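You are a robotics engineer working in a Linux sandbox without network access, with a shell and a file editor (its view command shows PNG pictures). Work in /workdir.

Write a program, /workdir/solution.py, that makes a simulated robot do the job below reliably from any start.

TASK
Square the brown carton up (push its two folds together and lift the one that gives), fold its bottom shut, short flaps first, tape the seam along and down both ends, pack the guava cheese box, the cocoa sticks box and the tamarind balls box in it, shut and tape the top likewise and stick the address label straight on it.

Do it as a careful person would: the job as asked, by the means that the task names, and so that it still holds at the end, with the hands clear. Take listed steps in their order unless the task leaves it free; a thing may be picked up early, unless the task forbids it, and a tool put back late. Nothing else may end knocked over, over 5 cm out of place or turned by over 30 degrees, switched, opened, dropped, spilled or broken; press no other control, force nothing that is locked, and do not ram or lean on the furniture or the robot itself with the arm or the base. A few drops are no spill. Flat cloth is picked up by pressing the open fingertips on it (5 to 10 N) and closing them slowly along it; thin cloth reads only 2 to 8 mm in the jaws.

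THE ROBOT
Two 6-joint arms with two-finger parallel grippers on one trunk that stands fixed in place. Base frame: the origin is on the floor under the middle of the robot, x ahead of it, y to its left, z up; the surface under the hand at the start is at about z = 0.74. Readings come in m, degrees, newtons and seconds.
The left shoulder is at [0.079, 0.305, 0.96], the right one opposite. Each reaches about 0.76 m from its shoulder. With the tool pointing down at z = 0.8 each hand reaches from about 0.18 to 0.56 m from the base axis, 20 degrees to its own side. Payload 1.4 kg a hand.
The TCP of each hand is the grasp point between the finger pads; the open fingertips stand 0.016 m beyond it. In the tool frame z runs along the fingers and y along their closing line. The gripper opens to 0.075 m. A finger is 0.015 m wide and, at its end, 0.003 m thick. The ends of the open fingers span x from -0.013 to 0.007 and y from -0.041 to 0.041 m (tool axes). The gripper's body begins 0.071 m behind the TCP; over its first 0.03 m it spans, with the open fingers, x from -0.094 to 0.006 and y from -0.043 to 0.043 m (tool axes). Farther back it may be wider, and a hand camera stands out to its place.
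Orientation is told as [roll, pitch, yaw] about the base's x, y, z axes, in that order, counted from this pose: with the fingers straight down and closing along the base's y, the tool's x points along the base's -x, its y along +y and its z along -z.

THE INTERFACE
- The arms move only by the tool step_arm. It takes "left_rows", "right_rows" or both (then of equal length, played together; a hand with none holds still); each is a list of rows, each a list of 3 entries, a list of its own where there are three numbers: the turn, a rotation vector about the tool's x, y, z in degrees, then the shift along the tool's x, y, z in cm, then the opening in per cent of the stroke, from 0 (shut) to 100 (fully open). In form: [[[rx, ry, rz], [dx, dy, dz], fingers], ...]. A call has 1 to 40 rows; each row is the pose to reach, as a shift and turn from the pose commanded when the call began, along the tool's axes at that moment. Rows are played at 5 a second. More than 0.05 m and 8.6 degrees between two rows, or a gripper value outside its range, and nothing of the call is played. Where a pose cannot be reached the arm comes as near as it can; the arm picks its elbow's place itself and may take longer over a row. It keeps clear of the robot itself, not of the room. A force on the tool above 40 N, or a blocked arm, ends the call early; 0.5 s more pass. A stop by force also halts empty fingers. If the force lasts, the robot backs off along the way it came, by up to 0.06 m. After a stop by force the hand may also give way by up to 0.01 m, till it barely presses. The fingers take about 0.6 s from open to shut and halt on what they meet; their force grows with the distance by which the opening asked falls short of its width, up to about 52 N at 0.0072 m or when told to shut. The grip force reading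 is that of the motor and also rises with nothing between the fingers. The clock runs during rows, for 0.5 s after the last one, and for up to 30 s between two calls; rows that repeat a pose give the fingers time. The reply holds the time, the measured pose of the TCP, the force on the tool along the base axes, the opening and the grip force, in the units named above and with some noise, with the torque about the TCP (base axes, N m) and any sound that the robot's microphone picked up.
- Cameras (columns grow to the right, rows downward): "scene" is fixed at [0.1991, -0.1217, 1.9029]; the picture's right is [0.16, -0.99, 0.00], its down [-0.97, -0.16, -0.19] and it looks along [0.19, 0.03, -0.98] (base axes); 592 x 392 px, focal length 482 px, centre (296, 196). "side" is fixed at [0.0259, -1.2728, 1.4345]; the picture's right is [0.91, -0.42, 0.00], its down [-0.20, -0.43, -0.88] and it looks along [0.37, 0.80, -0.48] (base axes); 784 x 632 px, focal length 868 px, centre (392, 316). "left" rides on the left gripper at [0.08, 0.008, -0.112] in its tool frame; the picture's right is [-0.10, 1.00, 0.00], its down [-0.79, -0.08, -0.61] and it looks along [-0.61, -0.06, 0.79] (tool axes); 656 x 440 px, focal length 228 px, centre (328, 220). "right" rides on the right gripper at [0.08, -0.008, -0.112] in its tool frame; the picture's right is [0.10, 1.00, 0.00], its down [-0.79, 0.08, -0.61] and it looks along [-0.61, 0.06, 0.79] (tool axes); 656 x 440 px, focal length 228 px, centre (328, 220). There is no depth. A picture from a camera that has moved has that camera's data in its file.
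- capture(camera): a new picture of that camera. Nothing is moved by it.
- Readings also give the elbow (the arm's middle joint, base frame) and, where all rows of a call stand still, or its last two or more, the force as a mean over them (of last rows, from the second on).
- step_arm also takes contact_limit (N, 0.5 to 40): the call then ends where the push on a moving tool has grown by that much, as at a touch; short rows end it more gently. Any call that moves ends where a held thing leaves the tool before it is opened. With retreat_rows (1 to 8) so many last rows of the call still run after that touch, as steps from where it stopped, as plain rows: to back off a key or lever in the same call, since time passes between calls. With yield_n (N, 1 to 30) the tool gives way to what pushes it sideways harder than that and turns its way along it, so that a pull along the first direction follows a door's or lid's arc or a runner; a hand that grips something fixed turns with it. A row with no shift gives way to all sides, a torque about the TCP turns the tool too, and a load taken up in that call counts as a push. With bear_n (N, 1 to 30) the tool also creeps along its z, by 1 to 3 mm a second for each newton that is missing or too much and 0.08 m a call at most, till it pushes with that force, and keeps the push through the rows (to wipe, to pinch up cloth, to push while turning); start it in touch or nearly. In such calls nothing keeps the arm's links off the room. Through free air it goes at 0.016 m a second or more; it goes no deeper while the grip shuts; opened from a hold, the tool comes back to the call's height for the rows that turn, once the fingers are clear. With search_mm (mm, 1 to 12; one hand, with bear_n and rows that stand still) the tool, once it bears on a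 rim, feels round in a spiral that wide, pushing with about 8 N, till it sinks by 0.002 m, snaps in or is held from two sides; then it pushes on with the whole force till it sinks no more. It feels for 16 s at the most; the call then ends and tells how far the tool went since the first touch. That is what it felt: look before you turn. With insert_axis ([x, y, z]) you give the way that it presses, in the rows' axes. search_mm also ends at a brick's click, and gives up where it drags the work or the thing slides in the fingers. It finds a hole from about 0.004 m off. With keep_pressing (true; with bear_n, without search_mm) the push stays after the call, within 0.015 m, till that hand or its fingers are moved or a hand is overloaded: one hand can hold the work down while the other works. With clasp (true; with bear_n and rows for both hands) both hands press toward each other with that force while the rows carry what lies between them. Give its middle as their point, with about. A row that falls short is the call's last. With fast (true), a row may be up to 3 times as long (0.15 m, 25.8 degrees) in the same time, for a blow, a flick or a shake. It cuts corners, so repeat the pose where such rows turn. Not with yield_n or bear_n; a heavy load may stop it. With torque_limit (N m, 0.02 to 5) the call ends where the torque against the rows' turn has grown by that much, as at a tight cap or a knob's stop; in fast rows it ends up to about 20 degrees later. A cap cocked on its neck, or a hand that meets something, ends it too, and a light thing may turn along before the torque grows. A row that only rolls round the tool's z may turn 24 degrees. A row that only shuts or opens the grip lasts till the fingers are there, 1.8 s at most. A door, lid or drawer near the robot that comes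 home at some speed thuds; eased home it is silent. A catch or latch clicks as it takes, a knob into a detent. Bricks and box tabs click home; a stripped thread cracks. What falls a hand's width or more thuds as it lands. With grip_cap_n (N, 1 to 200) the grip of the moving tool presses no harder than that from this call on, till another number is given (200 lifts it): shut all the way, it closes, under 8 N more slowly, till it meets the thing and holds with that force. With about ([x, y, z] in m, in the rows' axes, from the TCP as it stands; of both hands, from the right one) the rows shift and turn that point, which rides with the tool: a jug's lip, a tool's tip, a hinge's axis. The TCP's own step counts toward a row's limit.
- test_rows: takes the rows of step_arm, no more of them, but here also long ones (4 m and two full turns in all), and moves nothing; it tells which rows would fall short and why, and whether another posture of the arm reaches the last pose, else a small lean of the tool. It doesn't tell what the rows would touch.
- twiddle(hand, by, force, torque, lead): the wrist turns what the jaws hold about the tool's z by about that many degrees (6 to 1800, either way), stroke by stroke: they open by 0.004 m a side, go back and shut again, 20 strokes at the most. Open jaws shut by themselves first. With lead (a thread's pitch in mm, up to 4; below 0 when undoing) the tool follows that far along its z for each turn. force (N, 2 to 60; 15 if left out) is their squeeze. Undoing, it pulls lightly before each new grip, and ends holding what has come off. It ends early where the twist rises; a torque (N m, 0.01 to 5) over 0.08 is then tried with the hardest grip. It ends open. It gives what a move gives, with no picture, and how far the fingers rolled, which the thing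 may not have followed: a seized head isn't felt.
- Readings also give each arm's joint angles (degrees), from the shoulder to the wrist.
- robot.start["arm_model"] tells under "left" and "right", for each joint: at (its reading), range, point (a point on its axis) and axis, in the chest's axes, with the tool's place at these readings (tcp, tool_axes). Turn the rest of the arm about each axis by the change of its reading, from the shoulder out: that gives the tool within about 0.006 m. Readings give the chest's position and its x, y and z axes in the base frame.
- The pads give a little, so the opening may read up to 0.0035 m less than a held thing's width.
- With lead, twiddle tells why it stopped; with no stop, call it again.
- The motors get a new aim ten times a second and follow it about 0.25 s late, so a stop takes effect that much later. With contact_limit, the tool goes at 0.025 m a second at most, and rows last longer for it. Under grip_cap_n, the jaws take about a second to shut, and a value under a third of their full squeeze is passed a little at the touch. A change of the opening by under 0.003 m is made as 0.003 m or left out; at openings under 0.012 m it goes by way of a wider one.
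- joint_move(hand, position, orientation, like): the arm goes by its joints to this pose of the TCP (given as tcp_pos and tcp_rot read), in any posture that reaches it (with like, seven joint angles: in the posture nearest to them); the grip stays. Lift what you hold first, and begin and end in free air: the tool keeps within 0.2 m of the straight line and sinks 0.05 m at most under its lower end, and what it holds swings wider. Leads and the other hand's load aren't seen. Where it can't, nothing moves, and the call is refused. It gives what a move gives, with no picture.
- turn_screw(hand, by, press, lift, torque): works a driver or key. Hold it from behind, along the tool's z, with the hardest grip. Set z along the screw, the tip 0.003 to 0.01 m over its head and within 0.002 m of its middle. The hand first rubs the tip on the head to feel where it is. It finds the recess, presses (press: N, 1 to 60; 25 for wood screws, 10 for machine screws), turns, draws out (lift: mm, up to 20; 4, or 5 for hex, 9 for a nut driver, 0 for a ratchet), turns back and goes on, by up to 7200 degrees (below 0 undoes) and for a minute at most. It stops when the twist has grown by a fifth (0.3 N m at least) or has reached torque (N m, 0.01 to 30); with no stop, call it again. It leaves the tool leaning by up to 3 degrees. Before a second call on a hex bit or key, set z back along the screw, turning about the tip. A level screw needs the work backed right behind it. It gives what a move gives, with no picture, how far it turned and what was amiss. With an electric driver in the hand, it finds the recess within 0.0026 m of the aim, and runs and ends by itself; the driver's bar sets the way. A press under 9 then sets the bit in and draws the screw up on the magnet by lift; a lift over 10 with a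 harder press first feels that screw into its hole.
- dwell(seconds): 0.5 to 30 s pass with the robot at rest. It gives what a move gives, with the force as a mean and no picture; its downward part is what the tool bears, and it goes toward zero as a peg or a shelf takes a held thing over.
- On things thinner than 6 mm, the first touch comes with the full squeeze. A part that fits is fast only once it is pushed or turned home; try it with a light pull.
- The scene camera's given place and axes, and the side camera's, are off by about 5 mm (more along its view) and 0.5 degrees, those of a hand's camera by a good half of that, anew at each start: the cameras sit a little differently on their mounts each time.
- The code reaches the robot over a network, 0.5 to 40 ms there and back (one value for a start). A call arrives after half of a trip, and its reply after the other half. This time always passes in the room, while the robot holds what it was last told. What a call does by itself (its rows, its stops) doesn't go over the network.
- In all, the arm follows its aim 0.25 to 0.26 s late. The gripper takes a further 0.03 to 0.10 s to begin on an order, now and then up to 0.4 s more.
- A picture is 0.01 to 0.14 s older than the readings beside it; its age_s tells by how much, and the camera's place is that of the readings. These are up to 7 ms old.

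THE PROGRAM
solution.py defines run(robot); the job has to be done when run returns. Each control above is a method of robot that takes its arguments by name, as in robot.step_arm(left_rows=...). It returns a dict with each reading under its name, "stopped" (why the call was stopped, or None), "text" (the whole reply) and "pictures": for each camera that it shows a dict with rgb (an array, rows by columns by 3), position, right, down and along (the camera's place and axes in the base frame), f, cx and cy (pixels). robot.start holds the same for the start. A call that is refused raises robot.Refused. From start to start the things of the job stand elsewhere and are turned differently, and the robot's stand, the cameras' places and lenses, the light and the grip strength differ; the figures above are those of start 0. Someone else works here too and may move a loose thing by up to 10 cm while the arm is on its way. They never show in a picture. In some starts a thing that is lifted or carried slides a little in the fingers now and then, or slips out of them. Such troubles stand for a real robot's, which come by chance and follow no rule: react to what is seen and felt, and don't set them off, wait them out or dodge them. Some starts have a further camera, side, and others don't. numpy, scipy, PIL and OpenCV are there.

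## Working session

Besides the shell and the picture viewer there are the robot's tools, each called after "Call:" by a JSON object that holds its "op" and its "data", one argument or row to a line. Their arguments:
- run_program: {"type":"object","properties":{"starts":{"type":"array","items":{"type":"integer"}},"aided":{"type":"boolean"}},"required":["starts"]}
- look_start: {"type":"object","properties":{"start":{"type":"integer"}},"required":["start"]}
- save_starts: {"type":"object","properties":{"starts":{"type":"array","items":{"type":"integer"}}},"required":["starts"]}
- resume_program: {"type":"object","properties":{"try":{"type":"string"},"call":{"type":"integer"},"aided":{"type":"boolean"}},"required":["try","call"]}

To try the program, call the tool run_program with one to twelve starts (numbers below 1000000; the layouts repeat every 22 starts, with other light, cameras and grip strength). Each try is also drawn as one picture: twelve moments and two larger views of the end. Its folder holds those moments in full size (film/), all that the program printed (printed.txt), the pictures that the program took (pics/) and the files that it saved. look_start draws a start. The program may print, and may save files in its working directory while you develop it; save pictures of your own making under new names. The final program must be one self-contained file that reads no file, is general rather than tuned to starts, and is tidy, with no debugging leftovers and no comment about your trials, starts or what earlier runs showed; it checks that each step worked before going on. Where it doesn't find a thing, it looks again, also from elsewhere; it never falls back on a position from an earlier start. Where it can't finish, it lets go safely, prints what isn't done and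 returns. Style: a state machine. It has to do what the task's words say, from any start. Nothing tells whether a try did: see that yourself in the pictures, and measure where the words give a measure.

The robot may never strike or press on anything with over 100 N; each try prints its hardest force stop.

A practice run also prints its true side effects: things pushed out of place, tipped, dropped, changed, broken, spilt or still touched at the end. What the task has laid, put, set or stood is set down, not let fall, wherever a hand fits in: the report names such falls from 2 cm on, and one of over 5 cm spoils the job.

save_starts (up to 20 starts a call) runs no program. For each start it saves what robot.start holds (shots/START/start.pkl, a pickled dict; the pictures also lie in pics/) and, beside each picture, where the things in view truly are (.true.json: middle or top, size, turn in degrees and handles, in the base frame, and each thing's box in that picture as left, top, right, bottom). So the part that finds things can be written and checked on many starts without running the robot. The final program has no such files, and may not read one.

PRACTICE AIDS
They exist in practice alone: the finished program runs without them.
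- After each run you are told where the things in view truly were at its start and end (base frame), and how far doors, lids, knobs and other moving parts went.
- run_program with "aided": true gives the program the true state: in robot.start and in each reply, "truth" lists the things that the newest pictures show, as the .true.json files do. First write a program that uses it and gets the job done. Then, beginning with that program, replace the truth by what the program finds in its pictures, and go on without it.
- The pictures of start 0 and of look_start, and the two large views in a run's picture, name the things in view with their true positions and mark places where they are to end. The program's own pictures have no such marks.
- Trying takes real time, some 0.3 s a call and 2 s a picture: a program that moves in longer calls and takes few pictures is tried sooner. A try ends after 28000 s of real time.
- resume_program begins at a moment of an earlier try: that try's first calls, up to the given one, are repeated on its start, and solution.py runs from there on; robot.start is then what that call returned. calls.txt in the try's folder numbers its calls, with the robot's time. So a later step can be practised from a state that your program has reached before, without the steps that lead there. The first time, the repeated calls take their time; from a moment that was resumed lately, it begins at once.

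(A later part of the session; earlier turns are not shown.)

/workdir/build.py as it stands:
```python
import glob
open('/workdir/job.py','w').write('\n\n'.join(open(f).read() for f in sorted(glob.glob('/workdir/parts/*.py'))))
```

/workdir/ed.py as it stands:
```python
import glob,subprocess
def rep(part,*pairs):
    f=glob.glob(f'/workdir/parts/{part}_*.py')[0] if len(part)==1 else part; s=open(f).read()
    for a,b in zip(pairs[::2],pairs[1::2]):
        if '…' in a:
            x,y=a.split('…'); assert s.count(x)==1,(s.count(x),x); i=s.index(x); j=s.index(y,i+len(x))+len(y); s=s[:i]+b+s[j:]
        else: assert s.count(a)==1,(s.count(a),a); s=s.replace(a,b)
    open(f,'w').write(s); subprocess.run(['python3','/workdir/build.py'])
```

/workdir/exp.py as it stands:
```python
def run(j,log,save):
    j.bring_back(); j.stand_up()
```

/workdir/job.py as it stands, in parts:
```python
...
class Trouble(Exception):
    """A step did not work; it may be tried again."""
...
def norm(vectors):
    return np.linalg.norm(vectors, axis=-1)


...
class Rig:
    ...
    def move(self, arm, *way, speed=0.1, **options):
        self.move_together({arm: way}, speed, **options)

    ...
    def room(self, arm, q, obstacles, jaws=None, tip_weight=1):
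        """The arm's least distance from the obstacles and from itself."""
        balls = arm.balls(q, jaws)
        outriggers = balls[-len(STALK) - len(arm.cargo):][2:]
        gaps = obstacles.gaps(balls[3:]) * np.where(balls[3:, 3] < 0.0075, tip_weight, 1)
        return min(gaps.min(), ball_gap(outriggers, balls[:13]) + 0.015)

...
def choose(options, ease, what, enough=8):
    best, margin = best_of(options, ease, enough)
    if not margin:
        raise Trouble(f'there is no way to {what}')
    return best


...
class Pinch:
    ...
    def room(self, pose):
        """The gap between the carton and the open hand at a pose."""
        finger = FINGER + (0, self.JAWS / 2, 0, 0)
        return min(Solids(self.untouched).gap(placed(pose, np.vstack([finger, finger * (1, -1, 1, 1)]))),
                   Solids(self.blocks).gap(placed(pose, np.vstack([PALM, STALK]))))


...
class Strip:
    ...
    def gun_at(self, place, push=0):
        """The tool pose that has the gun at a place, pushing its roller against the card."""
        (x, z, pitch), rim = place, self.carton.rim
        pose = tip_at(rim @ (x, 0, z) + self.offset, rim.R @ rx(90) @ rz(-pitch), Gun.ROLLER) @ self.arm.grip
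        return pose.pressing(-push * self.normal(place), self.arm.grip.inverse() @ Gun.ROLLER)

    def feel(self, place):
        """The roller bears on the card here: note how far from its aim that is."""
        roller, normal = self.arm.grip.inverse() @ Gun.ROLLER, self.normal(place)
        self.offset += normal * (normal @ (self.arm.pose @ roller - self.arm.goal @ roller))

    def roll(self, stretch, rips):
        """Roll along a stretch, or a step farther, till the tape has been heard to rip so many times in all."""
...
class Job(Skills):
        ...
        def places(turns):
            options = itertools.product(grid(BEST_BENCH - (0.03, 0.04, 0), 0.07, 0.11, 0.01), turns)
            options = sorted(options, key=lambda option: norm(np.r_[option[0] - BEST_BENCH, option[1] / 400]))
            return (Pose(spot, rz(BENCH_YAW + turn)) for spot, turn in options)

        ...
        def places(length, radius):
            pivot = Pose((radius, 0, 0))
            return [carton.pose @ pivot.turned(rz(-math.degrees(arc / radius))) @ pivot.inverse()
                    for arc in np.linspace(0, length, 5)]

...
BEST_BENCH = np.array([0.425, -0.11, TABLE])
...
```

```bash
cd /workdir; cat parts/f_rig.py; cat harness.py
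```

```text
# ------------------------------------------------------------------------------ motion

class Rig:
    """Moves the arms in true coordinates, finds ways round things and takes pictures."""

    def __init__(self, robot, world):
        self.robot, self.world = robot, world
        self.left, self.right = self.arms = Arm('left'), Arm('right')
        self.scene, self.table_tints = Mount(), {}
        self.heard = []
        for arm in self.arms:
            arm.read(robot.start)
            arm.goal = arm.sent = arm.reading

    def other(self, arm):
        return self.right if arm is self.left else self.left

    def call(self, tool, **arguments):
        try:
            reply = getattr(self.robot, tool)(**arguments)
        except self.robot.Refused as refusal:
            raise Trouble(f'{tool} was refused: {refusal}') from None
        for arm in self.arms:
            arm.read(reply)
        for line in reply['text'].splitlines():
            if line.startswith('heard:'):
                self.heard += line.replace(',', ' ').split()[1:]
        return reply

    def look(self, owner):
        camera = 'scene' if owner is self.scene else owner.name
        picture = self.call('capture', camera=camera)['pictures'][camera]
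        return View(picture, owner, self.arms, self.table_tints)

    def play(self, paths, **options):
        """Run paths of one true pose and one opening a row."""
        done = 0
        while done < len(next(iter(paths.values()))):
            rows, last = {}, {}
            for arm, path in paths.items():
                poses, openings = zip(*path[done:done + 40])
                orders = [arm.order(pose) for pose in poses]
                last[arm], arm.jaws = (poses[-1], orders[-1]), openings[-1]
                rows[f'{arm.name}_rows'] = [
                    [arm.sent.turn_to(order).tolist(), (100 * (arm.sent.inverse() @ order.p)).tolist(),
                     100 * float(jaws) / FULL_OPENING] for order, jaws in zip(orders, openings)]
            reply = self.call('step_arm', **rows, **options)
            stop = reply['stopped'] or ''.join(re.findall(r'.*out of reach.*', reply['text']))
            for arm in paths:
                arm.goal, arm.sent = (arm.pose, arm.reading) if stop else last[arm]
                arm.in_step &= not stop
            for arm in paths:
                if arm.load and (arm.opening < arm.load.thinnest or f'{arm.name} hand): the held thing left' in stop):
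                    arm.shed_load()
                    raise Trouble(f'the {arm.name} hand has lost what it held')
            if stop and not self.is_harmless(stop):
                raise Trouble(stop)
            done += int(re.search(r'row (\d+)', stop)[1]) if stop else 40

    def is_harmless(self, stop):
        """Whether a stop only tells that something has left open jaws, or that a row fell a little short."""
        return (any(arm.jaws and f'{arm.name} hand): the held thing left' in stop for arm in self.arms)
                or re.search(r'row \d.*short by 0\.00[0-7] m and [0-2]\.', stop))

    def move_together(self, ways, speed=0.1, jaws=None, **options):
        """Move along straight lines through poses, as many for each arm; the jaws may change on the way."""
        ways = {arm: [arm.goal] + list(way) for arm, way in ways.items()}
        rows = np.max([[max(5 * norm(b.p - a.p) / speed, norm(a.turn_to(b)) / 6.5, 1e-3)
                        + norm((b.wrench - a.wrench)[:3]) / 2 for a, b in zip(way, way[1:])]
                       for way in ways.values()], 0)
        clock = np.r_[0, np.cumsum(rows)]
        ticks = np.linspace(0, clock[-1], math.ceil(clock[-1]) + 1)
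        places = np.interp(ticks, clock, np.arange(len(clock)))
        legs = np.minimum(places.astype(int), len(rows) - 1)
        self.play({arm: list(zip([way[k].toward(way[k + 1], place - k) for k, place in zip(legs, places)],
                                 np.linspace(arm.jaws, arm.jaws if jaws is None else jaws, len(ticks))))
                   for arm, way in ways.items()}, **options)

    def move(self, arm, *way, speed=0.1, **options):
        self.move_together({arm: way}, speed, **options)

    def grip(self, arm, jaws, force=200):
        arm.jaws = jaws
        self.move(arm, arm.goal, grip_cap_n=force)

    def settle(self, *arms):
        """Take up what the soft joints fall short of their aim in free air."""
        for arm in arms:
            arm.trim = np.clip(arm.trim + arm.joints(arm.goal) - arm.joints(arm.pose), -2.5, 2.5)
        self.move_together({arm: [arm.goal] for arm in arms})

    def shove(self, arm, goal, load):
        """Slide what the fingertips bear on to a goal, pushing harder for as long as they fall short."""
        force = load * (0.4 * unit(goal.p - arm.goal.p) - UP)
        self.move(arm, arm.goal.pressing(force), goal.pressing(force), speed=0.06)
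        for _ in range(3):
            short = arm.lag * (1, 1, 0)
            if norm(short) > 0.005:
                force = force + np.clip(220 * short, -4, 4)
                self.move(arm, goal.pressing(force))

    def push_home(self, arm, way):
        """Push along a way against the other hand, harder and harder, till they are as close as their goals."""
        other, force = self.other(arm), 0
        bearing = other.goal.wrench[:3]
        while force < 9 and (short := (arm.lag - other.lag) @ way) > 0.002:
            force += np.clip(150 * short, 0.5, 2.5)
            self.move_together({arm: [arm.goal.pressing(force * way)], other: [other.goal.pressing(bearing - 0.8 * force * way)]})

    def travel(self, arm, goal, jaws=None):
        """Go to a pose by any free way, and set the jaws on the way."""
        jaws = arm.jaws if jaws is None or arm.load else jaws
        if jaws == arm.jaws and np.allclose(arm.joints(goal), arm.joints(arm.goal), atol=0.01):
            return
        way = [arm.tool(q) for q in self.route(arm, arm.joints(goal), jaws)]
        arm.trim = np.zeros(6)
        if jaws != arm.jaws and len(way) > 1:
            self.move(arm, *way[:len(way) // 2], speed=0.2)
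            way = way[len(way) // 2:]
        arm.jaws = jaws
        self.move(arm, *way, speed=0.2)
        if not arm.in_step:
            self.get_in_step(arm)

    def get_in_step(self, arm):
        """Rows count from the last command, which a stop leaves unknown: give an absolute one."""
        order = arm.order(arm.goal)
        turn = Rotation.from_matrix(order.R @ TOOL_DOWN).as_euler('xyz', degrees=True)
        try:
            reply = self.call('joint_move', hand=arm.name, position=order.p.tolist(),
                              orientation=turn.tolist(), like=list(arm.angles))
        except Trouble:
            return
        arm.in_step = not reply['stopped']
        arm.sent = order if arm.in_step else arm.reading

    def room(self, arm, q, obstacles, jaws=None, tip_weight=1):
        """The arm's least distance from the obstacles and from itself."""
        balls = arm.balls(q, jaws)
        outriggers = balls[-len(STALK) - len(arm.cargo):][2:]
        gaps = obstacles.gaps(balls[3:]) * np.where(balls[3:, 3] < 0.0075, tip_weight, 1)
        return min(gaps.min(), ball_gap(outriggers, balls[:13]) + 0.015)

    def ease(self, arm, poses, obstacles, jaws=None):
        """The least margin that the poses leave, in degrees of a joint or in millimetres."""
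        margin = math.inf
        for pose in poses:
            margin = min(margin, arm.slack(pose) - 2)
            if margin > 0:
                margin = min(margin, 1000 * self.room(arm, arm.joints(pose), obstacles, jaws, 3))
            if margin <= 0:
                break
        return margin

    def route(self, arm, goal, jaws):
        """Joint angles in small steps to a goal, by the shortest way over a random roadmap."""
        start, other = arm.joints(arm.goal), self.other(arm)
        obstacles, beside = self.world.obstacles(), other.bulk(other.goal)
        levers = np.array([1, 1, 0.8, 0.5, 0.45, 0.35])

        def gaps(q, opening):
            return np.array([self.room(arm, q, obstacles, opening), ball_gap(arm.balls(q, opening), beside)])

        ends = [(start, arm.jaws, gaps(start, arm.jaws)), (goal, jaws, gaps(goal, jaws))]
        if ends[1][2].min() < -0.01:
            raise Trouble(f'something is in the {arm.name} arm\'s way')

        def free(q):
            distances = [norm((q - end) * levers) for end, _, _ in ends]
            wanted = np.min([gap - 0.002 + 0.001 * far for (_, _, gap), far in zip(ends, distances)], 0)
            return all(gaps(q, ends[np.argmin(distances)][1]) >= np.minimum(wanted, clearance))

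        def steps(a, b):
            return np.linspace(a, b, int(norm((b - a) * levers) / 1.5) + 2)[1:]

        def clear(a, b):
            return all(map(free, RANDOM.permutation(steps(a, b))))

        for count, clearance in ((200, 0.025), (300, 0.018), (400, 0.01)):
            if clear(start, goal):
                return steps(start, goal)
            shares = np.clip(RANDOM.uniform(-0.5, 1.5, (3 * count, 1)), 0, 1)
            spread = RANDOM.uniform(3, count / 7, shares.shape) / np.sqrt(levers)
            samples = np.clip(start + shares * (goal - start) + RANDOM.normal(0, spread), arm.LOW + 7, arm.HIGH - 7)
            nodes = np.array([start, goal, *itertools.islice(filter(free, samples), count)])
            path = nodes[shortest_path(norm((nodes[:, None] - nodes) * levers), lambda a, b: clear(nodes[a], nodes[b]))]
            if len(path):
                return np.vstack([steps(a, b) for a, b in zip(path, path[1:])])
        raise Trouble(f'the {arm.name} arm finds no free way')


def shortest_path(lengths, passable):
    """The nodes on the shortest way from node 0 to node 1, or none."""
    reached, heap = set(), [(0, 0, [0])]
    while heap:
        _, length, path = heapq.heappop(heap)
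        here = path[-1]
        if here in reached or (here and not passable(path[-2], here)):
            continue
        if here == 1:
            return path
        reached.add(here)
        for k in set(range(len(lengths))) - reached:
            farther = length + lengths[here, k]
            heapq.heappush(heap, (farther + lengths[k, 1], farther, path + [k]))
    return []


def least(*margins):
    """The least of some margins, given as functions; none is worked out once one has failed."""
    smallest = math.inf
    for margin in margins:
        if smallest > 0:
            smallest = min(smallest, margin())
    return smallest


def best_of(options, ease, enough=8):
    """The first option with enough ease, or else the easiest that is possible at all; and its ease."""
    best, most = None, 0
    for option in options:
        margin = ease(option)
        if margin > most:
            best, most = option, margin
        if margin >= enough:
            break
    return best, most


def choose(options, ease, what, enough=8):
    best, margin = best_of(options, ease, enough)
    if not margin:
        raise Trouble(f'there is no way to {what}')
    return best
"""Dev wrapper: runs job.STATES with logging, overlays, pickles and resume."""
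import os,sys,glob,pickle,traceback,time,json
from dev import *
CFG=json.load(open('/workdir/cfg.json'))
def log(*a):
    with open('log.txt','a') as f: print(*a,file=f)
class Spy:
    def __init__(s,robot): s.r=robot; s.start=robot.start; s.Refused=robot.Refused; s.n=0; s.t=robot.start['time']; s.truth={}; s.fresh=set()
    def __getattr__(s,name):
        def f(**kw):
            try: r=getattr(s.r,name)(**kw)
            except s.Refused as e: log('   REFUSED',name,e); raise
            s.n+=1; s.t=r.get('time',s.t)
            if name!='capture': s.fresh=set()
            else:
                for t in r.get('truth') or []: k=t['name'].replace('brown carton ',''); s.truth[k]=t; s.fresh.add(k)
            h=[l for l in r['text'].splitlines() if l.startswith('heard')]
            if r.get('stopped') or h not in ([],['heard: rip']) or 'out of reach' in r['text']: log(f'   [{s.n}]',r.get('stopped') or '',*h,*[l[:200] for l in r['text'].splitlines() if 'out of reach' in l])
            return r
        return f
def carton_truth(spy):
    t={k:v for k,v in spy.truth.items() if k in spy.fresh}; g=lambda n:t.get(n,{}).get('now',np.nan); c=t.get('brown carton',{})
    P=[(np.array(t[a]['pivot'])+t[b]['pivot'])/2 for a,b in(('front top flap','back bottom flap'),('back top flap','front bottom flap'),('left top flap','right bottom flap'),('right top flap','left bottom flap')) if a in t and b in t]
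    f=lambda l:' '.join(f'{v:.0f}' for v in l)
    return f"mid {np.mean(P,0) if P else None} yaw {c.get('yaw')} wall {g('left wall'):.1f} botLFRB {f([g(x+' bottom flap') for x in('left','front','right','back')])} top {f([g(x+' top flap') for x in('left','front','right','back')])}"
def instrument(spy):
    os.makedirs('im',exist_ok=True); os.makedirs('st',exist_ok=True)
    locate=World.locate
    def loc(w,thing,views,*a,**k):
        before=thing.x.copy()
        if len(views)<=3 or thing is w.boxes[-1]: pickle.dump((w,thing,views,spy.truth),open(f'im/{spy.n:04d}.pkl','wb'))
        ok=locate(w,thing,views,*a,**k)
        if len(views)>3 and ok: return ok
        tr=''
        if thing is w.carton: tr=carton_truth(spy)
        elif thing in true_xy(spy.truth,w): tr=true_xy(spy.truth,w)[thing]
        ag=outline_match(w.evidence(thing,views))
        if len(views)>1 or not ok: log(f'  [{spy.n}] {thing.name[:5]} {"" if ok else "LOST"} {ag:.2f}',thing.x[:2],f'{thing.x[2]:.1f}','|',tr)
        if 1<len(views)<=3: sheet([overlay(v,[thing],at=thing.blocks().mean((0,1)),half=0.22 if thing in(w.carton,w.gun) else 0.12,px=300) for v in views],f'im/{spy.n:04d}.png')
        return ok
    World.locate=loc; fs=World.fit_shape
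    def fit_shape(w,views):
        r=fs(w,views); log(f'      shape {outline_match(w.evidence(w.carton,views)):.2f}',w.carton.x[:2],' '.join(f'{v:.0f}' for v in w.carton.x[2:])); return r
    World.fit_shape=fit_shape
    def peek(j,tag='',cams=('side','scene')):
        ims=[]
        for c in cams:
            if c in spy.start['pictures'] or c!='side' or getattr(j,'has_side',0):
                p=spy.capture(camera=c)['pictures'][c]; v=View(p,{'left':j.left,'right':j.right}.get(c) or Mount(),j.rig.arms,{})
                ims.append(overlay(v,[],at=j.carton.middle.p+(0,0,0.03),half=0.24,px=300))
        sheet(ims,f'im/{spy.n:04d}p.png')
        log(f'  [{spy.n}] peek {tag}',carton_truth(spy),*[f'{a.name[0]} err {((a.pose@TIP-a.goal@TIP)*1e3).round()} F {a.force.round()}' for a in j.rig.arms])
    Job.peek=peek; job.log=log; rl=Strip.roll
    def roll(s,st,rips):
        try: rl(s,st,rips)
        finally: log(f'  [{spy.n}] roll',(s.offset*1e3).round(),s.rig.heard.count('rip'),'of',rips,f'seat {(s.seat.x-s.seat.first)[0]*1e3:.0f} {s.seat.x[3]:.1f}')
    Strip.roll=roll; ke=Skills.seems_moved; ft=job.fit
    def keep_eye_on(j,thing,arm):
        def fit(priors,ev,*a):
            ft(priors,ev,*a); (s,v),=ev; d=norm(s.x[:2]-thing.x[:2])*1e3; g=(agreement(ev,thing.pose@inner_points(thing)[None])<-0.2).mean()
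            if d>5 or g>0.2 or abs(s.x[2]-thing.x[2])>4: log(f'  [{spy.n}] eye {thing.name[:5]} {d:.0f} mm {s.x[2]-thing.x[2]:.0f} deg gone {g:.2f}'); sheet([overlay(v,[s])],f'im/{spy.n:04d}e.png')
        job.fit=fit
        try: return ke(j,thing,arm)
        finally: job.fit=ft
    Skills.seems_moved=keep_eye_on
    mt=Rig.move_together
    def stepwise(rig,ways,*a,**k):
        t=next(t for t in traceback.extract_stack()[::-1] if t.filename.endswith(('job.py','exp.py')) and t.name!='move'); n=len(next(iter(ways.values())))
        every=CFG.get('step',{}).get(t.name)
        if not every:
            mt(rig,ways,*a,**k)
            if t.name=='swing':
                b=spy.job.carton.base.inverse(); log('     swing',*[f'{a.name[0]} lag {(b.R@a.lag*1e3).round()}' for a in rig.arms])
                if CFG.get('swing'): spy.job.peek('',('side','scene','left','right'))
            return
        for i in range(0,n,every):
            mt(rig,{arm:w[i:i+every] for arm,w in ways.items()},*a,**k); spy.job.peek(f'{t.name}:{t.lineno}/{min(i+every,n)}',CFG.get('cams',['side']))
    Rig.move_together=stepwise
def run(robot):
    spy=Spy(robot); instrument(spy); k=0
    if robot.start['time']>0:
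        j,k,spy.n,spy.truth=load(CFG['resume']); j.rig.robot=spy
        k=[n for n,*_ in job.STATES].index(CFG.get('state') or k)
    else: j=Job(spy); j.has_side='side' in robot.start['pictures']
    fails=0; rounds=0; spy.job=j
    def save(name):
        j.rig.robot=None; pickle.dump((j,name,spy.n,spy.truth),open(f'st/{spy.n}.pkl','wb')); j.rig.robot=spy
    if CFG.get('exp'):
        import exp
        try: exp.run(j,log,save)
        except Exception: log(traceback.format_exc()[-600:])
        return save('survey the table')
    class Stop(Exception): pass
    def wrap(name,f):
        def step(j):
            nonlocal fails
            save(name)
            if name==CFG.get('stop'): raise Stop
            log(f'[{spy.n}] t={spy.t:.0f} {name}')
            try: f(j)
            except Moved as e: log('   again:',e); raise
            except Trouble as e:
                log('   TROUBLE:',e,[f'{t.name}:{t.lineno}' for t in traceback.extract_tb(e.__traceback__)[1:]]); fails+=1; j.peek('trouble',('side','scene','left','right'))
                if fails>CFG.get('fails',0): raise Stop
                raise
            if f is Job.survey: log('   ',errs(spy.truth,j.world))
        return name,step
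    job.STATES[:]=[wrap(*s) for s in job.STATES]; job.print=log; t0=time.time()
    try: j.run(k)
    except Stop: pass
    except Exception: log(traceback.format_exc())
    log(f'[{spy.n}] t={spy.t:.0f} end, real {time.time()-t0:.0f} cpu {time.process_time():.0f}')
```

```bash
cd /workdir; grep -n -B3 -A8 "snap" runs/139_start74/log.txt | cut -c1-170 | head -70; echo ----; grep -n -B3 -A3 "snap" runs/139_start57/log.txt | cut -c1-170 | head -40
```

```text
63-  [394] roll [-0.  2. -0.] 6 of 6 seat 1 0.7
64-  [420] roll [-0.  2. -2.] 6 of 6 seat 2 0.6
65-  [435] roll [-0.  2. -2.] 3 of 3 seat 2 0.6
66:   [440]  heard: snap
67-[440] t=697 put the tape gun down
68-  [448] tape   0.76 [ 0.473 -0.564] 28.7 | [ 0.469 -0.561 28.   ]
69-[448] t=710 lay the carton on its end
70-  [453] brown  0.79 [ 0.434 -0.121] -85.3 | mid [ 0.427 -0.118  0.862] yaw -84.0 wall 89.2 botLFRB 90 90 90 90 top 0 -1 -0 2
71-  [500] brown  0.76 [ 0.377 -0.119] 153.5 | mid [ 0.369 -0.119  0.849] yaw 155.0 wall 89.3 botLFRB 90 90 90 90 top nan -1 12 2
72-      shape 0.85 [ 0.377 -0.12 ] 155 91 2 3 0 -1 90 88 90 89
73-[500] t=820 stand it on its bottom
74-  [506] brown  0.95 [ 0.378 -0.121] 155.0 | mid [ 0.368 -0.119  0.849] yaw 155.0 wall 89.3 botLFRB nan 90 90 90 top 0 -1 12 2
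--
104-[712] t=1138 tape the top
105-  [716] tape   0.78 [ 0.473 -0.564] 28.6 | [ 0.469 -0.561 28.   ]
106-  [730] brown  0.83 [ 0.436 -0.101] -88.6 | mid [ 0.428 -0.098  0.792] yaw 91.0 wall 89.3 botLFRB nan 90 nan 90 top 87 50 86 42
107:   [749]  heard: snap, rip
108-  [758] roll [-0.  3.  0.] 5 of 3 seat 1 0.8
109-  [779] roll [-0.  3. -3.] 6 of 6 seat 1 0.9
110-  [805] roll [-0.  3. -4.] 6 of 6 seat 2 0.5
111-  [820] roll [-0.  3. -4.] 3 of 3 seat 2 0.7
112:   [825]  heard: snap
113-[825] t=1281 put the tape gun back
114-  [833] tape   0.76 [ 0.473 -0.563] 28.2 | [ 0.469 -0.56  29.   ]
115-  [836] tape   0.56 [ 0.475 -0.561] 28.9 | [ 0.469 -0.56  29.   ]
116-  [849] tape   0.58 [ 0.536 -0.427] 7.4 | [ 0.528 -0.427  8.   ]
117-   again: the tape gun has been slid back
118-[849] t=1319 put the tape gun back
119-[849] t=1319 lay the label on
120-  [854] label  0.83 [0.587 0.206] -5.3 | 
----
45-  [291] roll [-0.  1. -0.] 6 of 6 seat -0 0.4
46-  [317] roll [-0.  1.  1.] 6 of 6 seat 1 0.5
47-  [332] roll [-0.  2.  1.] 3 of 3 seat 0 0.6
48:   [337]  heard: snap
49-[337] t=506 put the tape gun down
50-  [345] tape   0.81 [ 0.358 -0.579] 13.2 | [ 0.35  -0.581 13.   ]
51-[345] t=519 lay the carton on its end
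--
87-  [632] roll [-0. -1.  0.] 3 of 3 seat -1 -0.4
88-  [653] roll [-0. -1. -1.] 6 of 6 seat -0 0.7
89-  [679] roll [-0. -1. -0.] 6 of 6 seat 1 0.6
90:   [694]  heard: snap, rip
91-  [694] roll [ 0.  3. -0.] 4 of 3 seat 0 0.4
92:   [699]  heard: snap
93-[699] t=1075 put the tape gun back
94-  [707] tape   0.79 [ 0.36  -0.579] 12.8 | [ 0.352 -0.581 13.   ]
95-  [710] tape   0.56 [ 0.361 -0.578] 13.4 | [ 0.352 -0.581 13.   ]
```

```bash
cd /workdir; cat parts/g_skills.py | sed -n 1,400p
```

```text
# ------------------------------------------------------------------------------ skills

HOVER = 0.07
BOX_GRIP = 16
BRACE, BRACE_JAWS = 15, 0.02


class Skills:
    """Looking at things, picking them up and putting them down."""

    def __init__(self, robot):
        self.world = World()
        self.rig = Rig(robot, self.world)
        self.left, self.right = self.rig.arms
        self.carton, self.gun, self.label = self.world.carton, self.world.gun, self.world.label

    def park(self, *arms):
        for arm in arms:
            self.rig.travel(arm, arm.tool(np.array([35.0 * arm.side, 0, 80, 40, 0, 0])), FULL_OPENING)

    def recover(self):
        """Stop pressing, put down what is held and draw the hands back, as far as each of that goes."""
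        arms = sorted(self.rig.arms, key=lambda arm: bool(arm.load))
        for arm, step in [*itertools.product(arms, [self.withdraw]), *itertools.product(arms, [self.put_back, self.park])]:
            try:
                step(arm)
            except Trouble as trouble:
                print(f'While drawing the {arm.name} hand back: {trouble}.')

    def withdraw(self, arm):
        """Take a hand a little way off what it touches or pinches."""
        rig, obstacles = self.rig, self.world.obstacles()
        if rig.room(arm, arm.joints(arm.pose), obstacles) < 0.015:
            pose = arm.pose
            rig.move(arm, pose)
            if not arm.load and arm.opening > arm.jaws + 0.001:
                rig.grip(arm, min(arm.opening + 0.015, FULL_OPENING))
            ways = [pose.backed(back).raised(up) for back, up in ((0.04, 0.01), (0.03, 0.03), (0, 0.05), (0.02, 0.15))]
            rig.move(arm, best_of(ways, lambda way: rig.ease(arm, [way], obstacles))[0] or ways[0], speed=0.05)

    def put_back(self, arm):
        if arm.load and arm.load is not self.label:
            self.put_down(arm, arm.load.pose)

    def face(self, arm, target, dips=(60, 45, 75), distances=(0.3, 0.36, 0.25, 0.45)):
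        """Bring a hand to where its camera has a point in plain view."""
        obstacles, other = self.world.obstacles(), self.rig.other(arm)
        beside = other.bulk(other.goal)
        options = (viewpoint(target, aim(arm.bearing(target) + arm.side * swing, dip), distance)
                   for distance in distances for dip in dips for swing in (-25, 0, -45, 20))
        pose = choose(options, lambda pose: min(self.rig.ease(arm, [pose], obstacles, FULL_OPENING),
                                                1000 * ball_gap(arm.balls(arm.joints(pose)), beside)),
                      'get a look', 15)
        self.rig.travel(arm, pose, FULL_OPENING)

    def find(self, thing, *arms):
        """Find a thing with the scene camera and these hands' cameras, or else from elsewhere."""
        rig = self.rig
        views = [rig.look(owner) for owner in (rig.scene, *arms)]
        if self.world.locate(thing, views):
            return views
        for arm in rig.arms:
            if not arm.load:
                self.park(arm)
        views = [rig.look(rig.scene)]
        for arm in rig.arms:
            if not arm.load:
                self.face(arm, thing.pose.p, distances=(0.36, 0.45, 0.6))
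                views.append(rig.look(arm))
                self.park(arm)
        if not self.world.locate(thing, views):
            raise Trouble(f'the {thing.name} is not to be seen')
        return views

    def take_stock(self):
        """Look for those of the loose things that are not seen where they were."""
        world, views = self.world, [self.rig.look(self.rig.scene)]
        for thing in world.things:
            if thing.on_table and is_gone(thing, world.evidence(thing, views)):
                world.locate(thing, views)

    def approach(self, thing, poses, jaws):
        """Bring hands to poses that were planned for a thing, and see that it is still there."""
        planned = thing.pose
        jaws = jaws if isinstance(jaws, dict) else dict.fromkeys(poses, jaws)
        for arm, pose in poses.items():
            self.rig.travel(arm, pose, jaws[arm])
        self.find(thing, *poses)
        if not thing.pose.is_near(planned, 0.015, 8):
            raise Moved(f'the {thing.name} has moved')
        for arm, pose in poses.items():
            self.rig.travel(arm, pose, jaws[arm])

    def seems_moved(self, thing, arm):
        """Whether a hand's picture casts doubt on a thing's place."""
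        seen, view = copy.deepcopy(thing), self.rig.look(arm)
        evidence = {(seen, view): self.world.evidence(thing, [view])[thing, view]}
        fit({seen: thing.x}, evidence, (30, 20, 12, 8, 5, 3))
        return is_gone(thing, evidence) or not seen.pose.is_near(thing.pose, 0.012, 10)

    def close_in(self, ways, speed=0.05):
        """Go to the first pose of each hand's way, settle there and go on slowly."""
        self.rig.move_together({arm: way[:1] for arm, way in ways.items()})
        self.rig.settle(*ways)
        self.rig.move_together({arm: way[1:] for arm, way in ways.items()}, speed)

    def touch_down(self, arm, pose):
        """Set the fingertips down on what lies under a pose; gives how much higher that is."""
        self.close_in({arm: [pose.raised(0.014), pose.raised(-0.003).pressing(-3 * UP)]}, 0.03)
        return (arm.pose @ TIP - pose @ TIP)[2]

    def take(self, arm, thing, grip, force=200):
        """Grasp a thing from above; grip is the tool's pose in the thing's frame."""
        for wary in (True, False):
            self.approach(thing, {arm: (thing.pose @ grip).raised(HOVER)}, thing.jaws)
            pose = thing.pose @ grip
            self.rig.move(arm, pose.raised(0.04))
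            if not (wary and self.seems_moved(thing, arm)):
                self.close_in({arm: [pose.raised(0.04), pose]})
                if not (wary and self.seems_moved(thing, arm)):
                    break
            self.rig.move(arm, pose.raised(HOVER))
        self.rig.grip(arm, 0, force)
        if arm.opening < thing.thinnest:
            raise Trouble(f'the {arm.name} hand missed the {thing.name}')
        arm.load, arm.grip, thing.on_table, thing.handled = thing, grip, False, True

    def pinch(self, arm):
        self.rig.grip(arm, 0)
        if arm.opening < 0.001:
            raise Trouble(f'the {arm.name} hand missed the flap')

    def plan_brace(self, arm, carton, other_poses, offsets=(-0.01, -0.04, 0.04), enough=22):
        """A pose on the carton's shut upper side, clear of where the other hand has to go; and its ease."""
        rig, other, roof = self.rig, self.rig.other(arm), carton.roof
        obstacles = self.world.obstacles([self.carton], also=[carton])
        beside = np.vstack([other.bulk(pose) for pose in other_poses])

        def ease(pose):
            return least(lambda: rig.ease(arm, [pose.raised(0.012)], obstacles, BRACE_JAWS) - 8,
                         lambda: 1000 * min(ball_gap(arm.bulk(way, BRACE_JAWS), beside)
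                                            for way in (pose.raised(0.02), pose.pressing(-BRACE * UP))))

        return best_of((tip_at(roof @ (x, y, 0), aim(arm.side * azimuth, dip, arm.side * roll))
                        for x in offsets for y in (0, -0.03, -0.045, 0.03) for roll in (-40, -20, -60, 45)
                        for azimuth in (*range(-30, -106, -15), -15) for dip in (56, 62, 48, 40)), ease, enough)

    def brace(self, arm, other_poses, **where):
        """Hold the carton down."""
        rig, pose = self.rig, self.plan_brace(arm, self.carton, other_poses, **where)[0]
        if not pose:
            raise Trouble('there is no way to hold the carton down')
        rig.travel(arm, pose.raised(0.02), BRACE_JAWS)
        rig.move(arm, pose, pose.pressing(-BRACE * UP), speed=0.05)

    def unbrace(self, arm):
        if arm.goal.wrench.any():
            self.rig.move_together({hand: [hand.goal.raised(0), hand.goal.raised(0.02 * (hand is arm))] for hand in self.rig.arms})
            self.park(arm)

    def wedge_in(self, arm, ready, taken):
        """Hold the carton down, and push the jaws over the end of a long flap that it stands on.

        One finger has to swing the short flap in. That catches on a long flap which leans inward,
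        and comes free as the carton is swayed.
        """
        rig, helper, way = self.rig, self.rig.other(arm), unit(taken.p - ready.p)
        self.brace(helper, [ready, taken])
        held, across = helper.goal, self.carton.pose.R[:, 1]
        self.close_in({arm: [ready, ready.toward(taken, 0.65)]})
        for sway in (-3, 3, -5, 5):
            if (arm.lag - helper.lag) @ way > 0.007:
                rig.move(arm, ready.toward(taken, 0.3))
                rig.move(helper, held.pressing(sway * across - BRACE * UP))
                rig.move(helper, held)
                rig.move(arm, ready.toward(taken, 0.65))
        rig.move(arm, taken, speed=0.05)
        rig.push_home(arm, way)

    def release(self, arm):
        """Let go of the thing held, which stands on something, and rise from it."""
        jaws = arm.load.jaws
        arm.shed_load()
        self.rig.grip(arm, jaws)
        self.rig.move(arm, arm.goal.raised(HOVER))

    def put_down(self, arm, place):
        pose = place @ arm.grip
        self.rig.travel(arm, pose.raised(0.03))
        self.close_in({arm: [pose.raised(0.015), pose.raised(-0.001)]}, 0.03)
        self.release(arm)

    def carry_box(self, box, good_places, other_places):
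        """Move a box to the first of the places that one of the hands can bring it to."""
        rig, obstacles, jaws = self.rig, self.world.obstacles(but=[box]), box.jaws

        def ease(arm, pose):
            return rig.ease(arm, column(pose), obstacles, jaws)

        holds = [(arm, box.grip(turn, shift, lean, cant), box.grip(turn, shift, lean, 0, cant))
                 for cant in (0, 10, -10, 20, -20) for shift in (0, 0.02, -0.02) for lean in (0, 15, -15, 30, -30, 45)
                 for turn in (0, 180) for arm in rig.arms]
        holds = [(*hold, ease(hold[0], box.pose @ hold[1])) for hold in holds]
        holds = sorted((hold for hold in holds if hold[3] > 0), key=lambda hold: -min(hold[3], 8))[:16]

        def plan(places):
            return best_of(itertools.product(places, holds), lambda way: min(way[1][3], ease(way[1][0], way[0] @ way[1][2])),
                           min([8] + [hold[3] for hold in holds[:1]]))[0]

        way = plan(good_places) or plan(other_places)
        if not way:
            self.drag_box(box)
            raise Moved(f'the {box.name} has been dragged into the open')
        place, (arm, grip, seated, _) = way
        self.park(rig.other(arm))
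        self.take(arm, box, grip, BOX_GRIP)
        rig.move(arm, arm.goal.raised(0.03))
        arm.grip = seated
        self.put_down(arm, place)
        self.find(box, arm)

    def drag(self, thing, arm, way, jaws, load):
        """Drag a thing under the fingertips; way gives their first and last pose for the thing as it lies."""
        rig = self.rig
        self.park(rig.other(arm))
        self.approach(thing, {arm: way()[0].raised(HOVER)}, jaws)
        first, last = way()
        self.close_in({arm: [first.raised(0.015), first]}, 0.03)
        rig.shove(arm, last, load)
        rig.move(arm, last, last.raised(HOVER))
        thing.x[:2] += (last @ TIP - first @ TIP)[:2]
        self.find(thing, arm)

    def drag_box(self, box):
        """Drag a box that no hand can take to a free place nearby."""
        rig, obstacles = self.rig, self.world.obstacles(but=[box])
        spots = by_distance(grid(box.x, 0.08, 0.08, 0.02), box.pose.p)[1:]
        places = itertools.islice(self.free_places(box, [self.world.leaflet], spots, box.x[2:], depth=0.075), 6)

        def way(place, dip, roll, azimuth, arm):
            return [tip_at(pose.p + box.size[2] * UP, aim(azimuth, dip, roll)) for pose in (box.pose, place)]

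        option = choose(itertools.product(places, (90, 105, 120, 70), (0, 90, -90), range(-120, 121, 30), rig.arms),
                        lambda option: rig.ease(option[-1], sum(map(column, way(*option)), []), obstacles, BRACE_JAWS),
                        f'move the {box.name}')
        self.drag(box, option[-1], lambda: way(*option), BRACE_JAWS, 9)

    def free_places(self, thing, zones, spots, yaws, margin=0.035, depth=0.025):
        """Poses of a thing on the table that are clear of some zones and of the other things."""
        others = [other.bulk() for other in self.world.things + [self.label] if other.on_table and other is not thing]
        others, zones = Solids(np.concatenate([[self.world.leaflet]] + others)), Solids(zones)
        for spot, yaw in itertools.product(spots, yaws):
            place = Pose(spot, rz(yaw))
            balls = placed(place, thing.balls)
            if zones.gap(balls) > 0 and others.gap(balls) > margin and self.world.depth_on_top(balls[:, :3]).min() > depth:
                yield place

    def slide_gun(self, places):
        """Slide the tape gun by its handle to the first of the places that the hand can follow."""
        rig, gun, arm = self.rig, self.gun, self.right
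        obstacles = self.world.obstacles(but=[gun])

        def ease(option):
            place, grip = option
            return rig.ease(arm, column(place @ grip) + column(gun.pose @ grip), obstacles, Gun.jaws)

        place, grip = choose(itertools.product(places, gun.SLIDING_GRIPS), ease, 'move the tape gun')
        self.take(arm, gun, grip)
        rig.move(arm, *[gun.pose.toward(place, share) @ grip for share in np.linspace(0.2, 1, 5)], speed=0.06)
        rig.settle(arm)
        self.release(arm)
        self.find(gun, arm)

    def plan_haul(self, carton, beds, places, obstacles=None):
        """A way to carry the carton to one of these places and on to one of these beds; and its ease."""
        obstacles, hauls = obstacles or self.world.obstacles(but=[self.carton]), []
        for bed in beds:
            after, laying = carton.tumbled(bed), carton.bed is None and bed is not None
            holds = ([(end, -end * slant) for end in (1, -1) for slant in (132, 134, 130)] if laying else
                     itertools.product((0, -0.3, 0.3, -0.6, 0.6), sorted(range(-66, 67, 11), key=abs)))
            for (offset, slant), k, side in itertools.product(holds, (carton.FRONT, carton.BACK), (1, -1)):
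                pinch, start = Pinch(after, k, offset, slant, side), carton.middle.turned(rx(180 * laying))
                hauls += [Haul(self.rig, obstacles, arm, pinch, start, tilt) for arm in self.rig.arms
                          for tilt in ((13, 17, 21) if carton.bed == carton.FRONT else (0,))]
        hauls = sorted((haul for haul in hauls if haul.ease > 0), key=lambda haul: haul.tilt / 2 - min(haul.ease, 12))

        @functools.cache
        def sequel(after, place):
            return math.inf if after.bed is None else self.plan_haul(after.at(place), [None], places[:24])[1]

        def support(haul, place):
            after, helper = haul.pinch.carton.at(place), self.rig.other(haul.arm)
            return self.plan_brace(helper, after, haul.way_out(after.middle), enough=8)[1] if haul.pinch.by_end else math.inf

        def ease(plan):
            place, lift, haul = plan
            return least(lambda: haul.ease, lambda: haul.ease_to(place @ haul.pinch.carton.stance(), lift),
                         lambda: sequel(haul.pinch.carton, place), lambda: support(haul, place))

        lifts = (0.009,) if carton.filled else (0.025, 0.06)
        return best_of(itertools.product(places, lifts, hauls[:80]), ease, min([8] + [haul.ease for haul in hauls[:1]]))


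class Pinch:
    """A hold on one of the carton's upper flaps, by its edge or by its end, in the carton's frame."""

    JAWS, DEPTH = 0.045, 0.019

    def __init__(self, carton, k, offset, slant, side):
        flap, width = carton.middle.inverse() @ carton.flap(k, carton.upper[k]), carton.wall(k)[1]
        axes, touched = rx(180 + slant) @ rz(90 * side), [3 * k + 1]
        self.by_end = abs(slant) > 90
        if self.by_end:
            tip, self.out = (0, offset * (width - self.DEPTH), 0.043), offset * axes[1]
            touched.append(3 * ((k - offset) % 4) + 1)
        else:
            tip, self.out = (0, offset * width, carton.FLAP - self.DEPTH), UP / axes[2, 2]
        self.pose = flap @ tip_at(tip, axes)
        self.carton, self.blocks = carton, carton.stance().inverse() @ carton.shape()
        self.untouched = np.delete(self.blocks, touched, 0)

    def room(self, pose):
        """The gap between the carton and the open hand at a pose."""
        finger = FINGER + (0, self.JAWS / 2, 0, 0)
        return min(Solids(self.untouched).gap(placed(pose, np.vstack([finger, finger * (1, -1, 1, 1)]))),
                   Solids(self.blocks).gap(placed(pose, np.vstack([PALM, STALK]))))


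class Haul:
    """A plan to take the carton by a pinch. The jaws may come tilted: it follows them as it rises."""

    def __init__(self, rig, obstacles, arm, pinch, start, tilt):
        self.rig, self.obstacles, self.arm, self.pinch = rig, obstacles, arm, pinch
        self.start, self.tilt = start, tilt
        self.ease = least(lambda: rig.ease(arm, self.way_in()[::-2], obstacles, Pinch.JAWS),
                          lambda: 3000 * pinch.room(pinch.pose))

    def taken(self):
        tool = (self.start @ self.pinch.pose).backed(0.008)
        return Pose(tool.p, rotation(self.tilt * np.cross(UP, tool.R[:, 2]))) @ Pose(-tool.p) @ self.start

    def way_in(self):
        pose = self.taken() @ self.pinch.pose
        return [pose @ Pose(self.pinch.out * distance) for distance in (0.038, 0.03, 0)]

    def way_out(self, end):
        return [end @ self.pinch.pose @ Pose(self.pinch.out * distance) for distance in (0, 0.038)]

    def flight(self, end, lift):
        """The carton's frames in the air, with its lowest corner at a height above the table."""
        frames = [self.taken().toward(end, share) for share in np.linspace(0, 1, 9)]
        return [frame.raised(TABLE + lift - (frame @ self.pinch.blocks)[..., 2].min()) for frame in frames]

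    def ease_to(self, end, lift):
        margin = self.rig.ease(self.arm, self.way_out(end), self.obstacles, Pinch.JAWS)
        last = self.arm.joints(self.way_in()[-1])
        for frame in self.flight(end, lift) if margin > 0 else []:
            pose = frame @ self.pinch.pose
            q, carton = self.arm.joints(pose), self.pinch.carton
            margin = least(lambda: min(margin, 45 - np.abs(q - last).max()),
                           lambda: self.rig.ease(self.arm, [pose], self.obstacles, 0),
                           lambda: 1000 * Solids(frame @ self.pinch.blocks).gap(self.arm.balls(q)[:16]),
                           lambda: 1000 * self.obstacles.gap(placed(frame @ carton.stance().inverse(), carton.balls)))
            last = q
        return margin


class Seat:
    """How the tape gun sits in the jaws, as told by the red core of its roll in the hand's pictures.

    x holds its shift in the tool's frame and its turn round the jaws' closing line.
    """

    PIVOT = Pose((-0.03, 0, 0))

    def __init__(self, rig):
        self.rig, self.arm = rig, rig.right
        self.x, self.first, self.sigma = np.zeros(4), np.zeros(4), np.array([0.005, 0.005, 0.005, 0])
        self.measure()
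        self.first, self.sigma = self.x.copy(), np.array([0.004, 0, 0.001, 10])

    def slip(self, x):
        return self.PIVOT @ Pose(x[:3], ry(x[3])) @ self.PIVOT.inverse()

    def blocks(self):
        return self.arm.pose @ self.slip(self.x) @ Gun.GRIP.inverse() @ Gun.CORE

    def measure(self):
        view = self.rig.look(self.arm)
        evidence = {(self, view): 2 * np.float32(view.shows('red') + view.shows('pink')) - 1}
        fit({self: self.first}, evidence, (60, 40, 25, 15, 8, 5, 3))
        return outline_match(evidence, 5) > 0.5

    def follow(self):
        """Correct the hand's grip by what the gun has slid since it was taken; gives the angle of that."""
        if self.measure():
            self.arm.grip = Gun.GRIP @ self.slip(self.x - self.first).inverse()
        return norm(Gun.GRIP.turn_to(self.arm.grip))
```

```bash
cd /workdir; sed -n 56,66p runs/139_start74/log.txt | cut -c1-120; grep -E "^ *(7[345][0-9])[: ]" runs/139_start74/calls.txt | cut -c1-150; echo; grep -E "^ *(68[0-9]|69[0-9])[: ]" runs/139_start57/calls.txt | cut -c1-150; head -3 runs/139_start57/calls.txt
```

```text
  [338] brown  0.87 [ 0.436 -0.126] -84.1 | mid [ 0.427 -0.118  0.861] yaw -84.0 wall 88.7 botLFRB 88 51 87 42 top 0 2 -
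      shape 0.92 [ 0.436 -0.124] -84 92 88 49 88 44 -1 2 -0 -1
      shape 0.93 [ 0.436 -0.122] -85 90 88 51 88 44 -1 2 -0 -1
[338] t=568 tape the bottom
  [342] tape   0.78 [ 0.475 -0.566] 27.8 | [ 0.472 -0.564 29.   ]
  [356] brown  0.86 [ 0.435 -0.121] -84.5 | mid [ 0.427 -0.118  0.861] yaw -84.0 wall 88.7 botLFRB 88 51 87 42 top 0 nan
  [373] roll [-0.  2.  0.] 3 of 3 seat 1 0.4
  [394] roll [-0.  2. -0.] 6 of 6 seat 1 0.7
  [420] roll [-0.  2. -2.] 6 of 6 seat 2 0.6
  [435] roll [-0.  2. -2.] 3 of 3 seat 2 0.6
   [440]  heard: snap
730 1164.1 s capture
731 1164.5 s capture
732 1166.3 s step_arm
733 1167.2 s step_arm
734 1168.5 s step_arm
735 1173.0 s step_arm
736 1174.1 s step_arm
737 1174.2 s capture
738 1176.0 s step_arm
739 1177.0 s step_arm
740 1177.9 s step_arm
741 1178.8 s step_arm
742 1178.9 s capture
743 1180.0 s step_arm
744 1180.9 s step_arm
745 1181.8 s step_arm
746 1181.8 s capture
747 1183.3 s step_arm
748 1183.3 s capture
749 1186.0 s step_arm
750 1187.0 s step_arm
751 1187.9 s step_arm
752 1188.8 s step_arm
753 1188.9 s capture
754 1190.0 s step_arm
755 1190.9 s step_arm
756 1191.8 s step_arm
757 1191.9 s capture
758 1193.6 s step_arm
759 1196.1 s step_arm

680 1036.3 s step_arm
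681 1047.1 s step_arm
682 1050.3 s step_arm
683 1053.0 s step_arm
684 1053.1 s capture
685 1054.9 s step_arm
686 1055.8 s step_arm
687 1056.8 s step_arm
688 1057.8 s step_arm
689 1057.8 s capture
690 1058.9 s step_arm
691 1059.8 s step_arm
692 1060.7 s step_arm
693 1060.7 s capture
694 1062.2 s step_arm
695 1063.2 s step_arm
696 1065.7 s step_arm
697 1068.4 s step_arm
698 1071.6 s step_arm
699 1074.9 s step_arm
1 4.1 s step_arm
2 4.8 s joint_move
3 7.9 s step_arm
```

```bash
cd /workdir; for d in runs/13[4-9]_*; do grep " roll " $d/log.txt 2>/dev/null | sed -E 's/.*\] ([0-9]+) of.*/\1/' | tr '\n' ' '; echo; done | sort | uniq -c | sort -rn; grep -n "rips\|snap" parts/*.py
```

```text
     14 3 6 6 3 3 6 6 3 
      4 
      2 3 6 6 3 
      1 3 6 6 3 6 6 3 10 7 3 6 6 
      1 3 6 6 3 5 6 6 3 
      1 3 6 6 3 3 6 6 4 
      1 3 6 6 3 3 6 6 2 3 10 7 2 3 6 6 3 6 6 0 
      1 3 6 3 6 6 3 3 11 7 3 
      1 3 10 7 3 3 6 6 3 
parts/g_skills.py:434:    def roll(self, stretch, rips):
parts/g_skills.py:446:            if k >= steps and rig.heard.count('rip') >= rips:
parts/g_skills.py:450:        if rig.heard.count('rip') < rips or 'snap' in rig.heard:
parts/g_skills.py:460:        """Tip the gun toward its blade and draw it off the wall till the tape snaps."""
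parts/g_skills.py:462:        if 'snap' not in self.rig.heard:
parts/h_job.py:606:        grips = {box: self.packing_grip(box, box.pose, world.obstacles([box])) for box in world.boxes if box not in self.packed}
parts/h_job.py:607:        box = min(grips, key=lambda box: (grips[box][1] < 2) * norm(box.pose.p - HANDOVER))
parts/h_job.py:608:        grip, ease = grips[box]
```

```bash
cd /workdir; cat > _t.py <<'E'
from ed import rep
rep('g','''        self.feel(place)
        rig.move(arm, self.gun_at(place))
        if rig.heard.count('rip') < rips or 'snap' in rig.heard:
            raise Trouble('the tape did not take')
''','''        if rig.heard.count('rip') < rips or 'snap' in rig.heard:
            raise Trouble('the tape did not take')
        self.feel(place)
        rig.move(arm, self.gun_at(place))
''')
rep('h','strip.roll(strip.down_wall, 18)','strip.roll(strip.down_wall, 17)',
'''        def places(turns):''','''        def places(turns, weights=1):''',
'''norm(np.r_[option[0] - BEST_BENCH, option[1] / 400]))''','''norm(np.r_[(option[0] - BEST_BENCH) * weights, option[1] / 400]))''',
'''        self.bench = choose(places([0]), lambda place: min(room(place, box), 1000 * place.p[0] - 390), 'find room to work')''',
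'''        self.bench = choose(places([0], (3, 1, 1)), lambda place: min(room(place, box), 1000 * place.p[0] - 390),
                            'find room to work')''')
E
python3 _t.py; cat D; sed -n 1,200p dry.py | grep -n "bench" ; cat T G
```

```text
#!/bin/bash
# D [stop] : dry run of all layouts (env LAY)
for n in ${LAY:-$(seq -w 0 21)}; do echo $n; done | OMP_NUM_THREADS=1 OPENBLAS_NUM_THREADS=1 xargs -P2 -I{} python3 -c "import dry; dry.go('syn/{}.pkl','lay out the work','$1' or None,False)" 2>&1 | sort | tr -d "'" | cut -c1-${W:-260}
33:        if r[0] and len(a[3])>24: pl,l,h=r[0]; d=(h.start@h.pinch.pose).R[:,2]; j.notes.append(f"<{h.arm.name[0]} ti{h.tilt} dip{-np.degrees(np.arcsin(d[2])):.0f} e{h.ease:.0f},{r[1]:.0f} t{nearest(pl.yaw-j.bench.yaw,0,360):.0f} b{1e2*norm(pl.p-j.bench.p):.0f} l{l*100:.0f}>")
53:        if os.environ.get('SKIP') and 3<=names.index(name)<names.index('pack the first box'): s=Carton.made_up(j.bench,None); j.carton.x,j.carton.bed=s.x,None; continue
62:    print(f[-6:-4],*[f'{p.p[0]:.2f},{p.p[1]:.2f},{p.yaw:.0f}' for p in(j.bench,j.squaring_place) if p],f'{j.clock:.0f}s',*filter(None,j.notes),*out,*[f'  {k} {v}' for k,v in worst.items()],sep='\n' if verbose else ' ')
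#!/bin/bash
# summary of the last run: troubles with context, and the end
r=$(ls runs | tail -1 | cut -d_ -f1); for d in runs/${1:-$r}_start${S:-*}; do s=${d#*start}; S=$s N=999 W=330 ./G ${1:-$r} | sed -E "s/'(move|stepwise|move_together|play):[0-9]+',? ?//g; s/'//g; s/; the commanded pose is now the measured one//; s/ \(the readings are from after the stop\)//" > tmp/log; echo "== $s: $(tail -2 tmp/log | cut -c1-40 | tr '\n' ' ')"; grep -E "has moved|LOST|reach,|stopped in|thud" tmp/log | grep -v -E "TROUBLE|While" | cut -c1-150 | head -${H:-4}; grep -B${B:-4} -m1 TROUBLE tmp/log | grep -vE "LOST|^ \[[0-9]+\] stopped"; grep TROUBLE tmp/log | tail -n +2 | cut -c1-160; grep -A12 Traceback tmp/log | tail -5; done
#!/bin/bash
# logs of the last run(s); S = start, N lines, W width, X exclude, I include
r=$(ls runs | tail -1 | cut -d_ -f1); for d in runs/${1:-$r}_start${S:-*}; do echo "== $d"; sed -E "s/ +/ /g; s/\[ /[/g; s/ \]/]/g; s/([0-9])\.([] ])/\1\2/g; s/\b0\.([0-9])/.\1/g; s/nan/_/g; s/botLFRB/b/; s/(mid|yaw) //g; s/ wall / w/" $d/log.txt | cut -c1-${W:-200} | grep -vE "${X:-zzzz}" | grep -E "${I:-.}" | tail -${N:-60}; done
```

```bash
cd /workdir; grep -n "weights\|down_wall, 1" job.py; time LAY="00 11 14 18" timeout 550 ./D "make room"
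```

```text
689:        weights = np.array([thing.colours.get(name, -1) for name in COLOURS], np.float32)
690:        shown = cv2.morphologyEx(weights[self.colour], cv2.MORPH_CLOSE, np.ones((5, 5)))
1798:        def places(turns, weights=1):
1800:            options = sorted(options, key=lambda option: norm(np.r_[(option[0] - BEST_BENCH) * weights, option[1] / 400]))
2275:        strip.roll(strip.down_wall, 17)
00 0.43,-0.11,-90 0.39,-0.24,-109 0s   lay out the work: cpu 102 sim 0
11 0.43,-0.13,-90 0.39,-0.24,-109 0s   lay out the work: cpu 71 sim 0
14 0.42,-0.18,-90 0.39,-0.26,-109 0s
18 0.43,-0.11,-90 0.38,-0.25,-109 0s   lay out the work: cpu 204 sim 0
real	5m7.677s
user	6m55.991s
sys	0m0.281s
```

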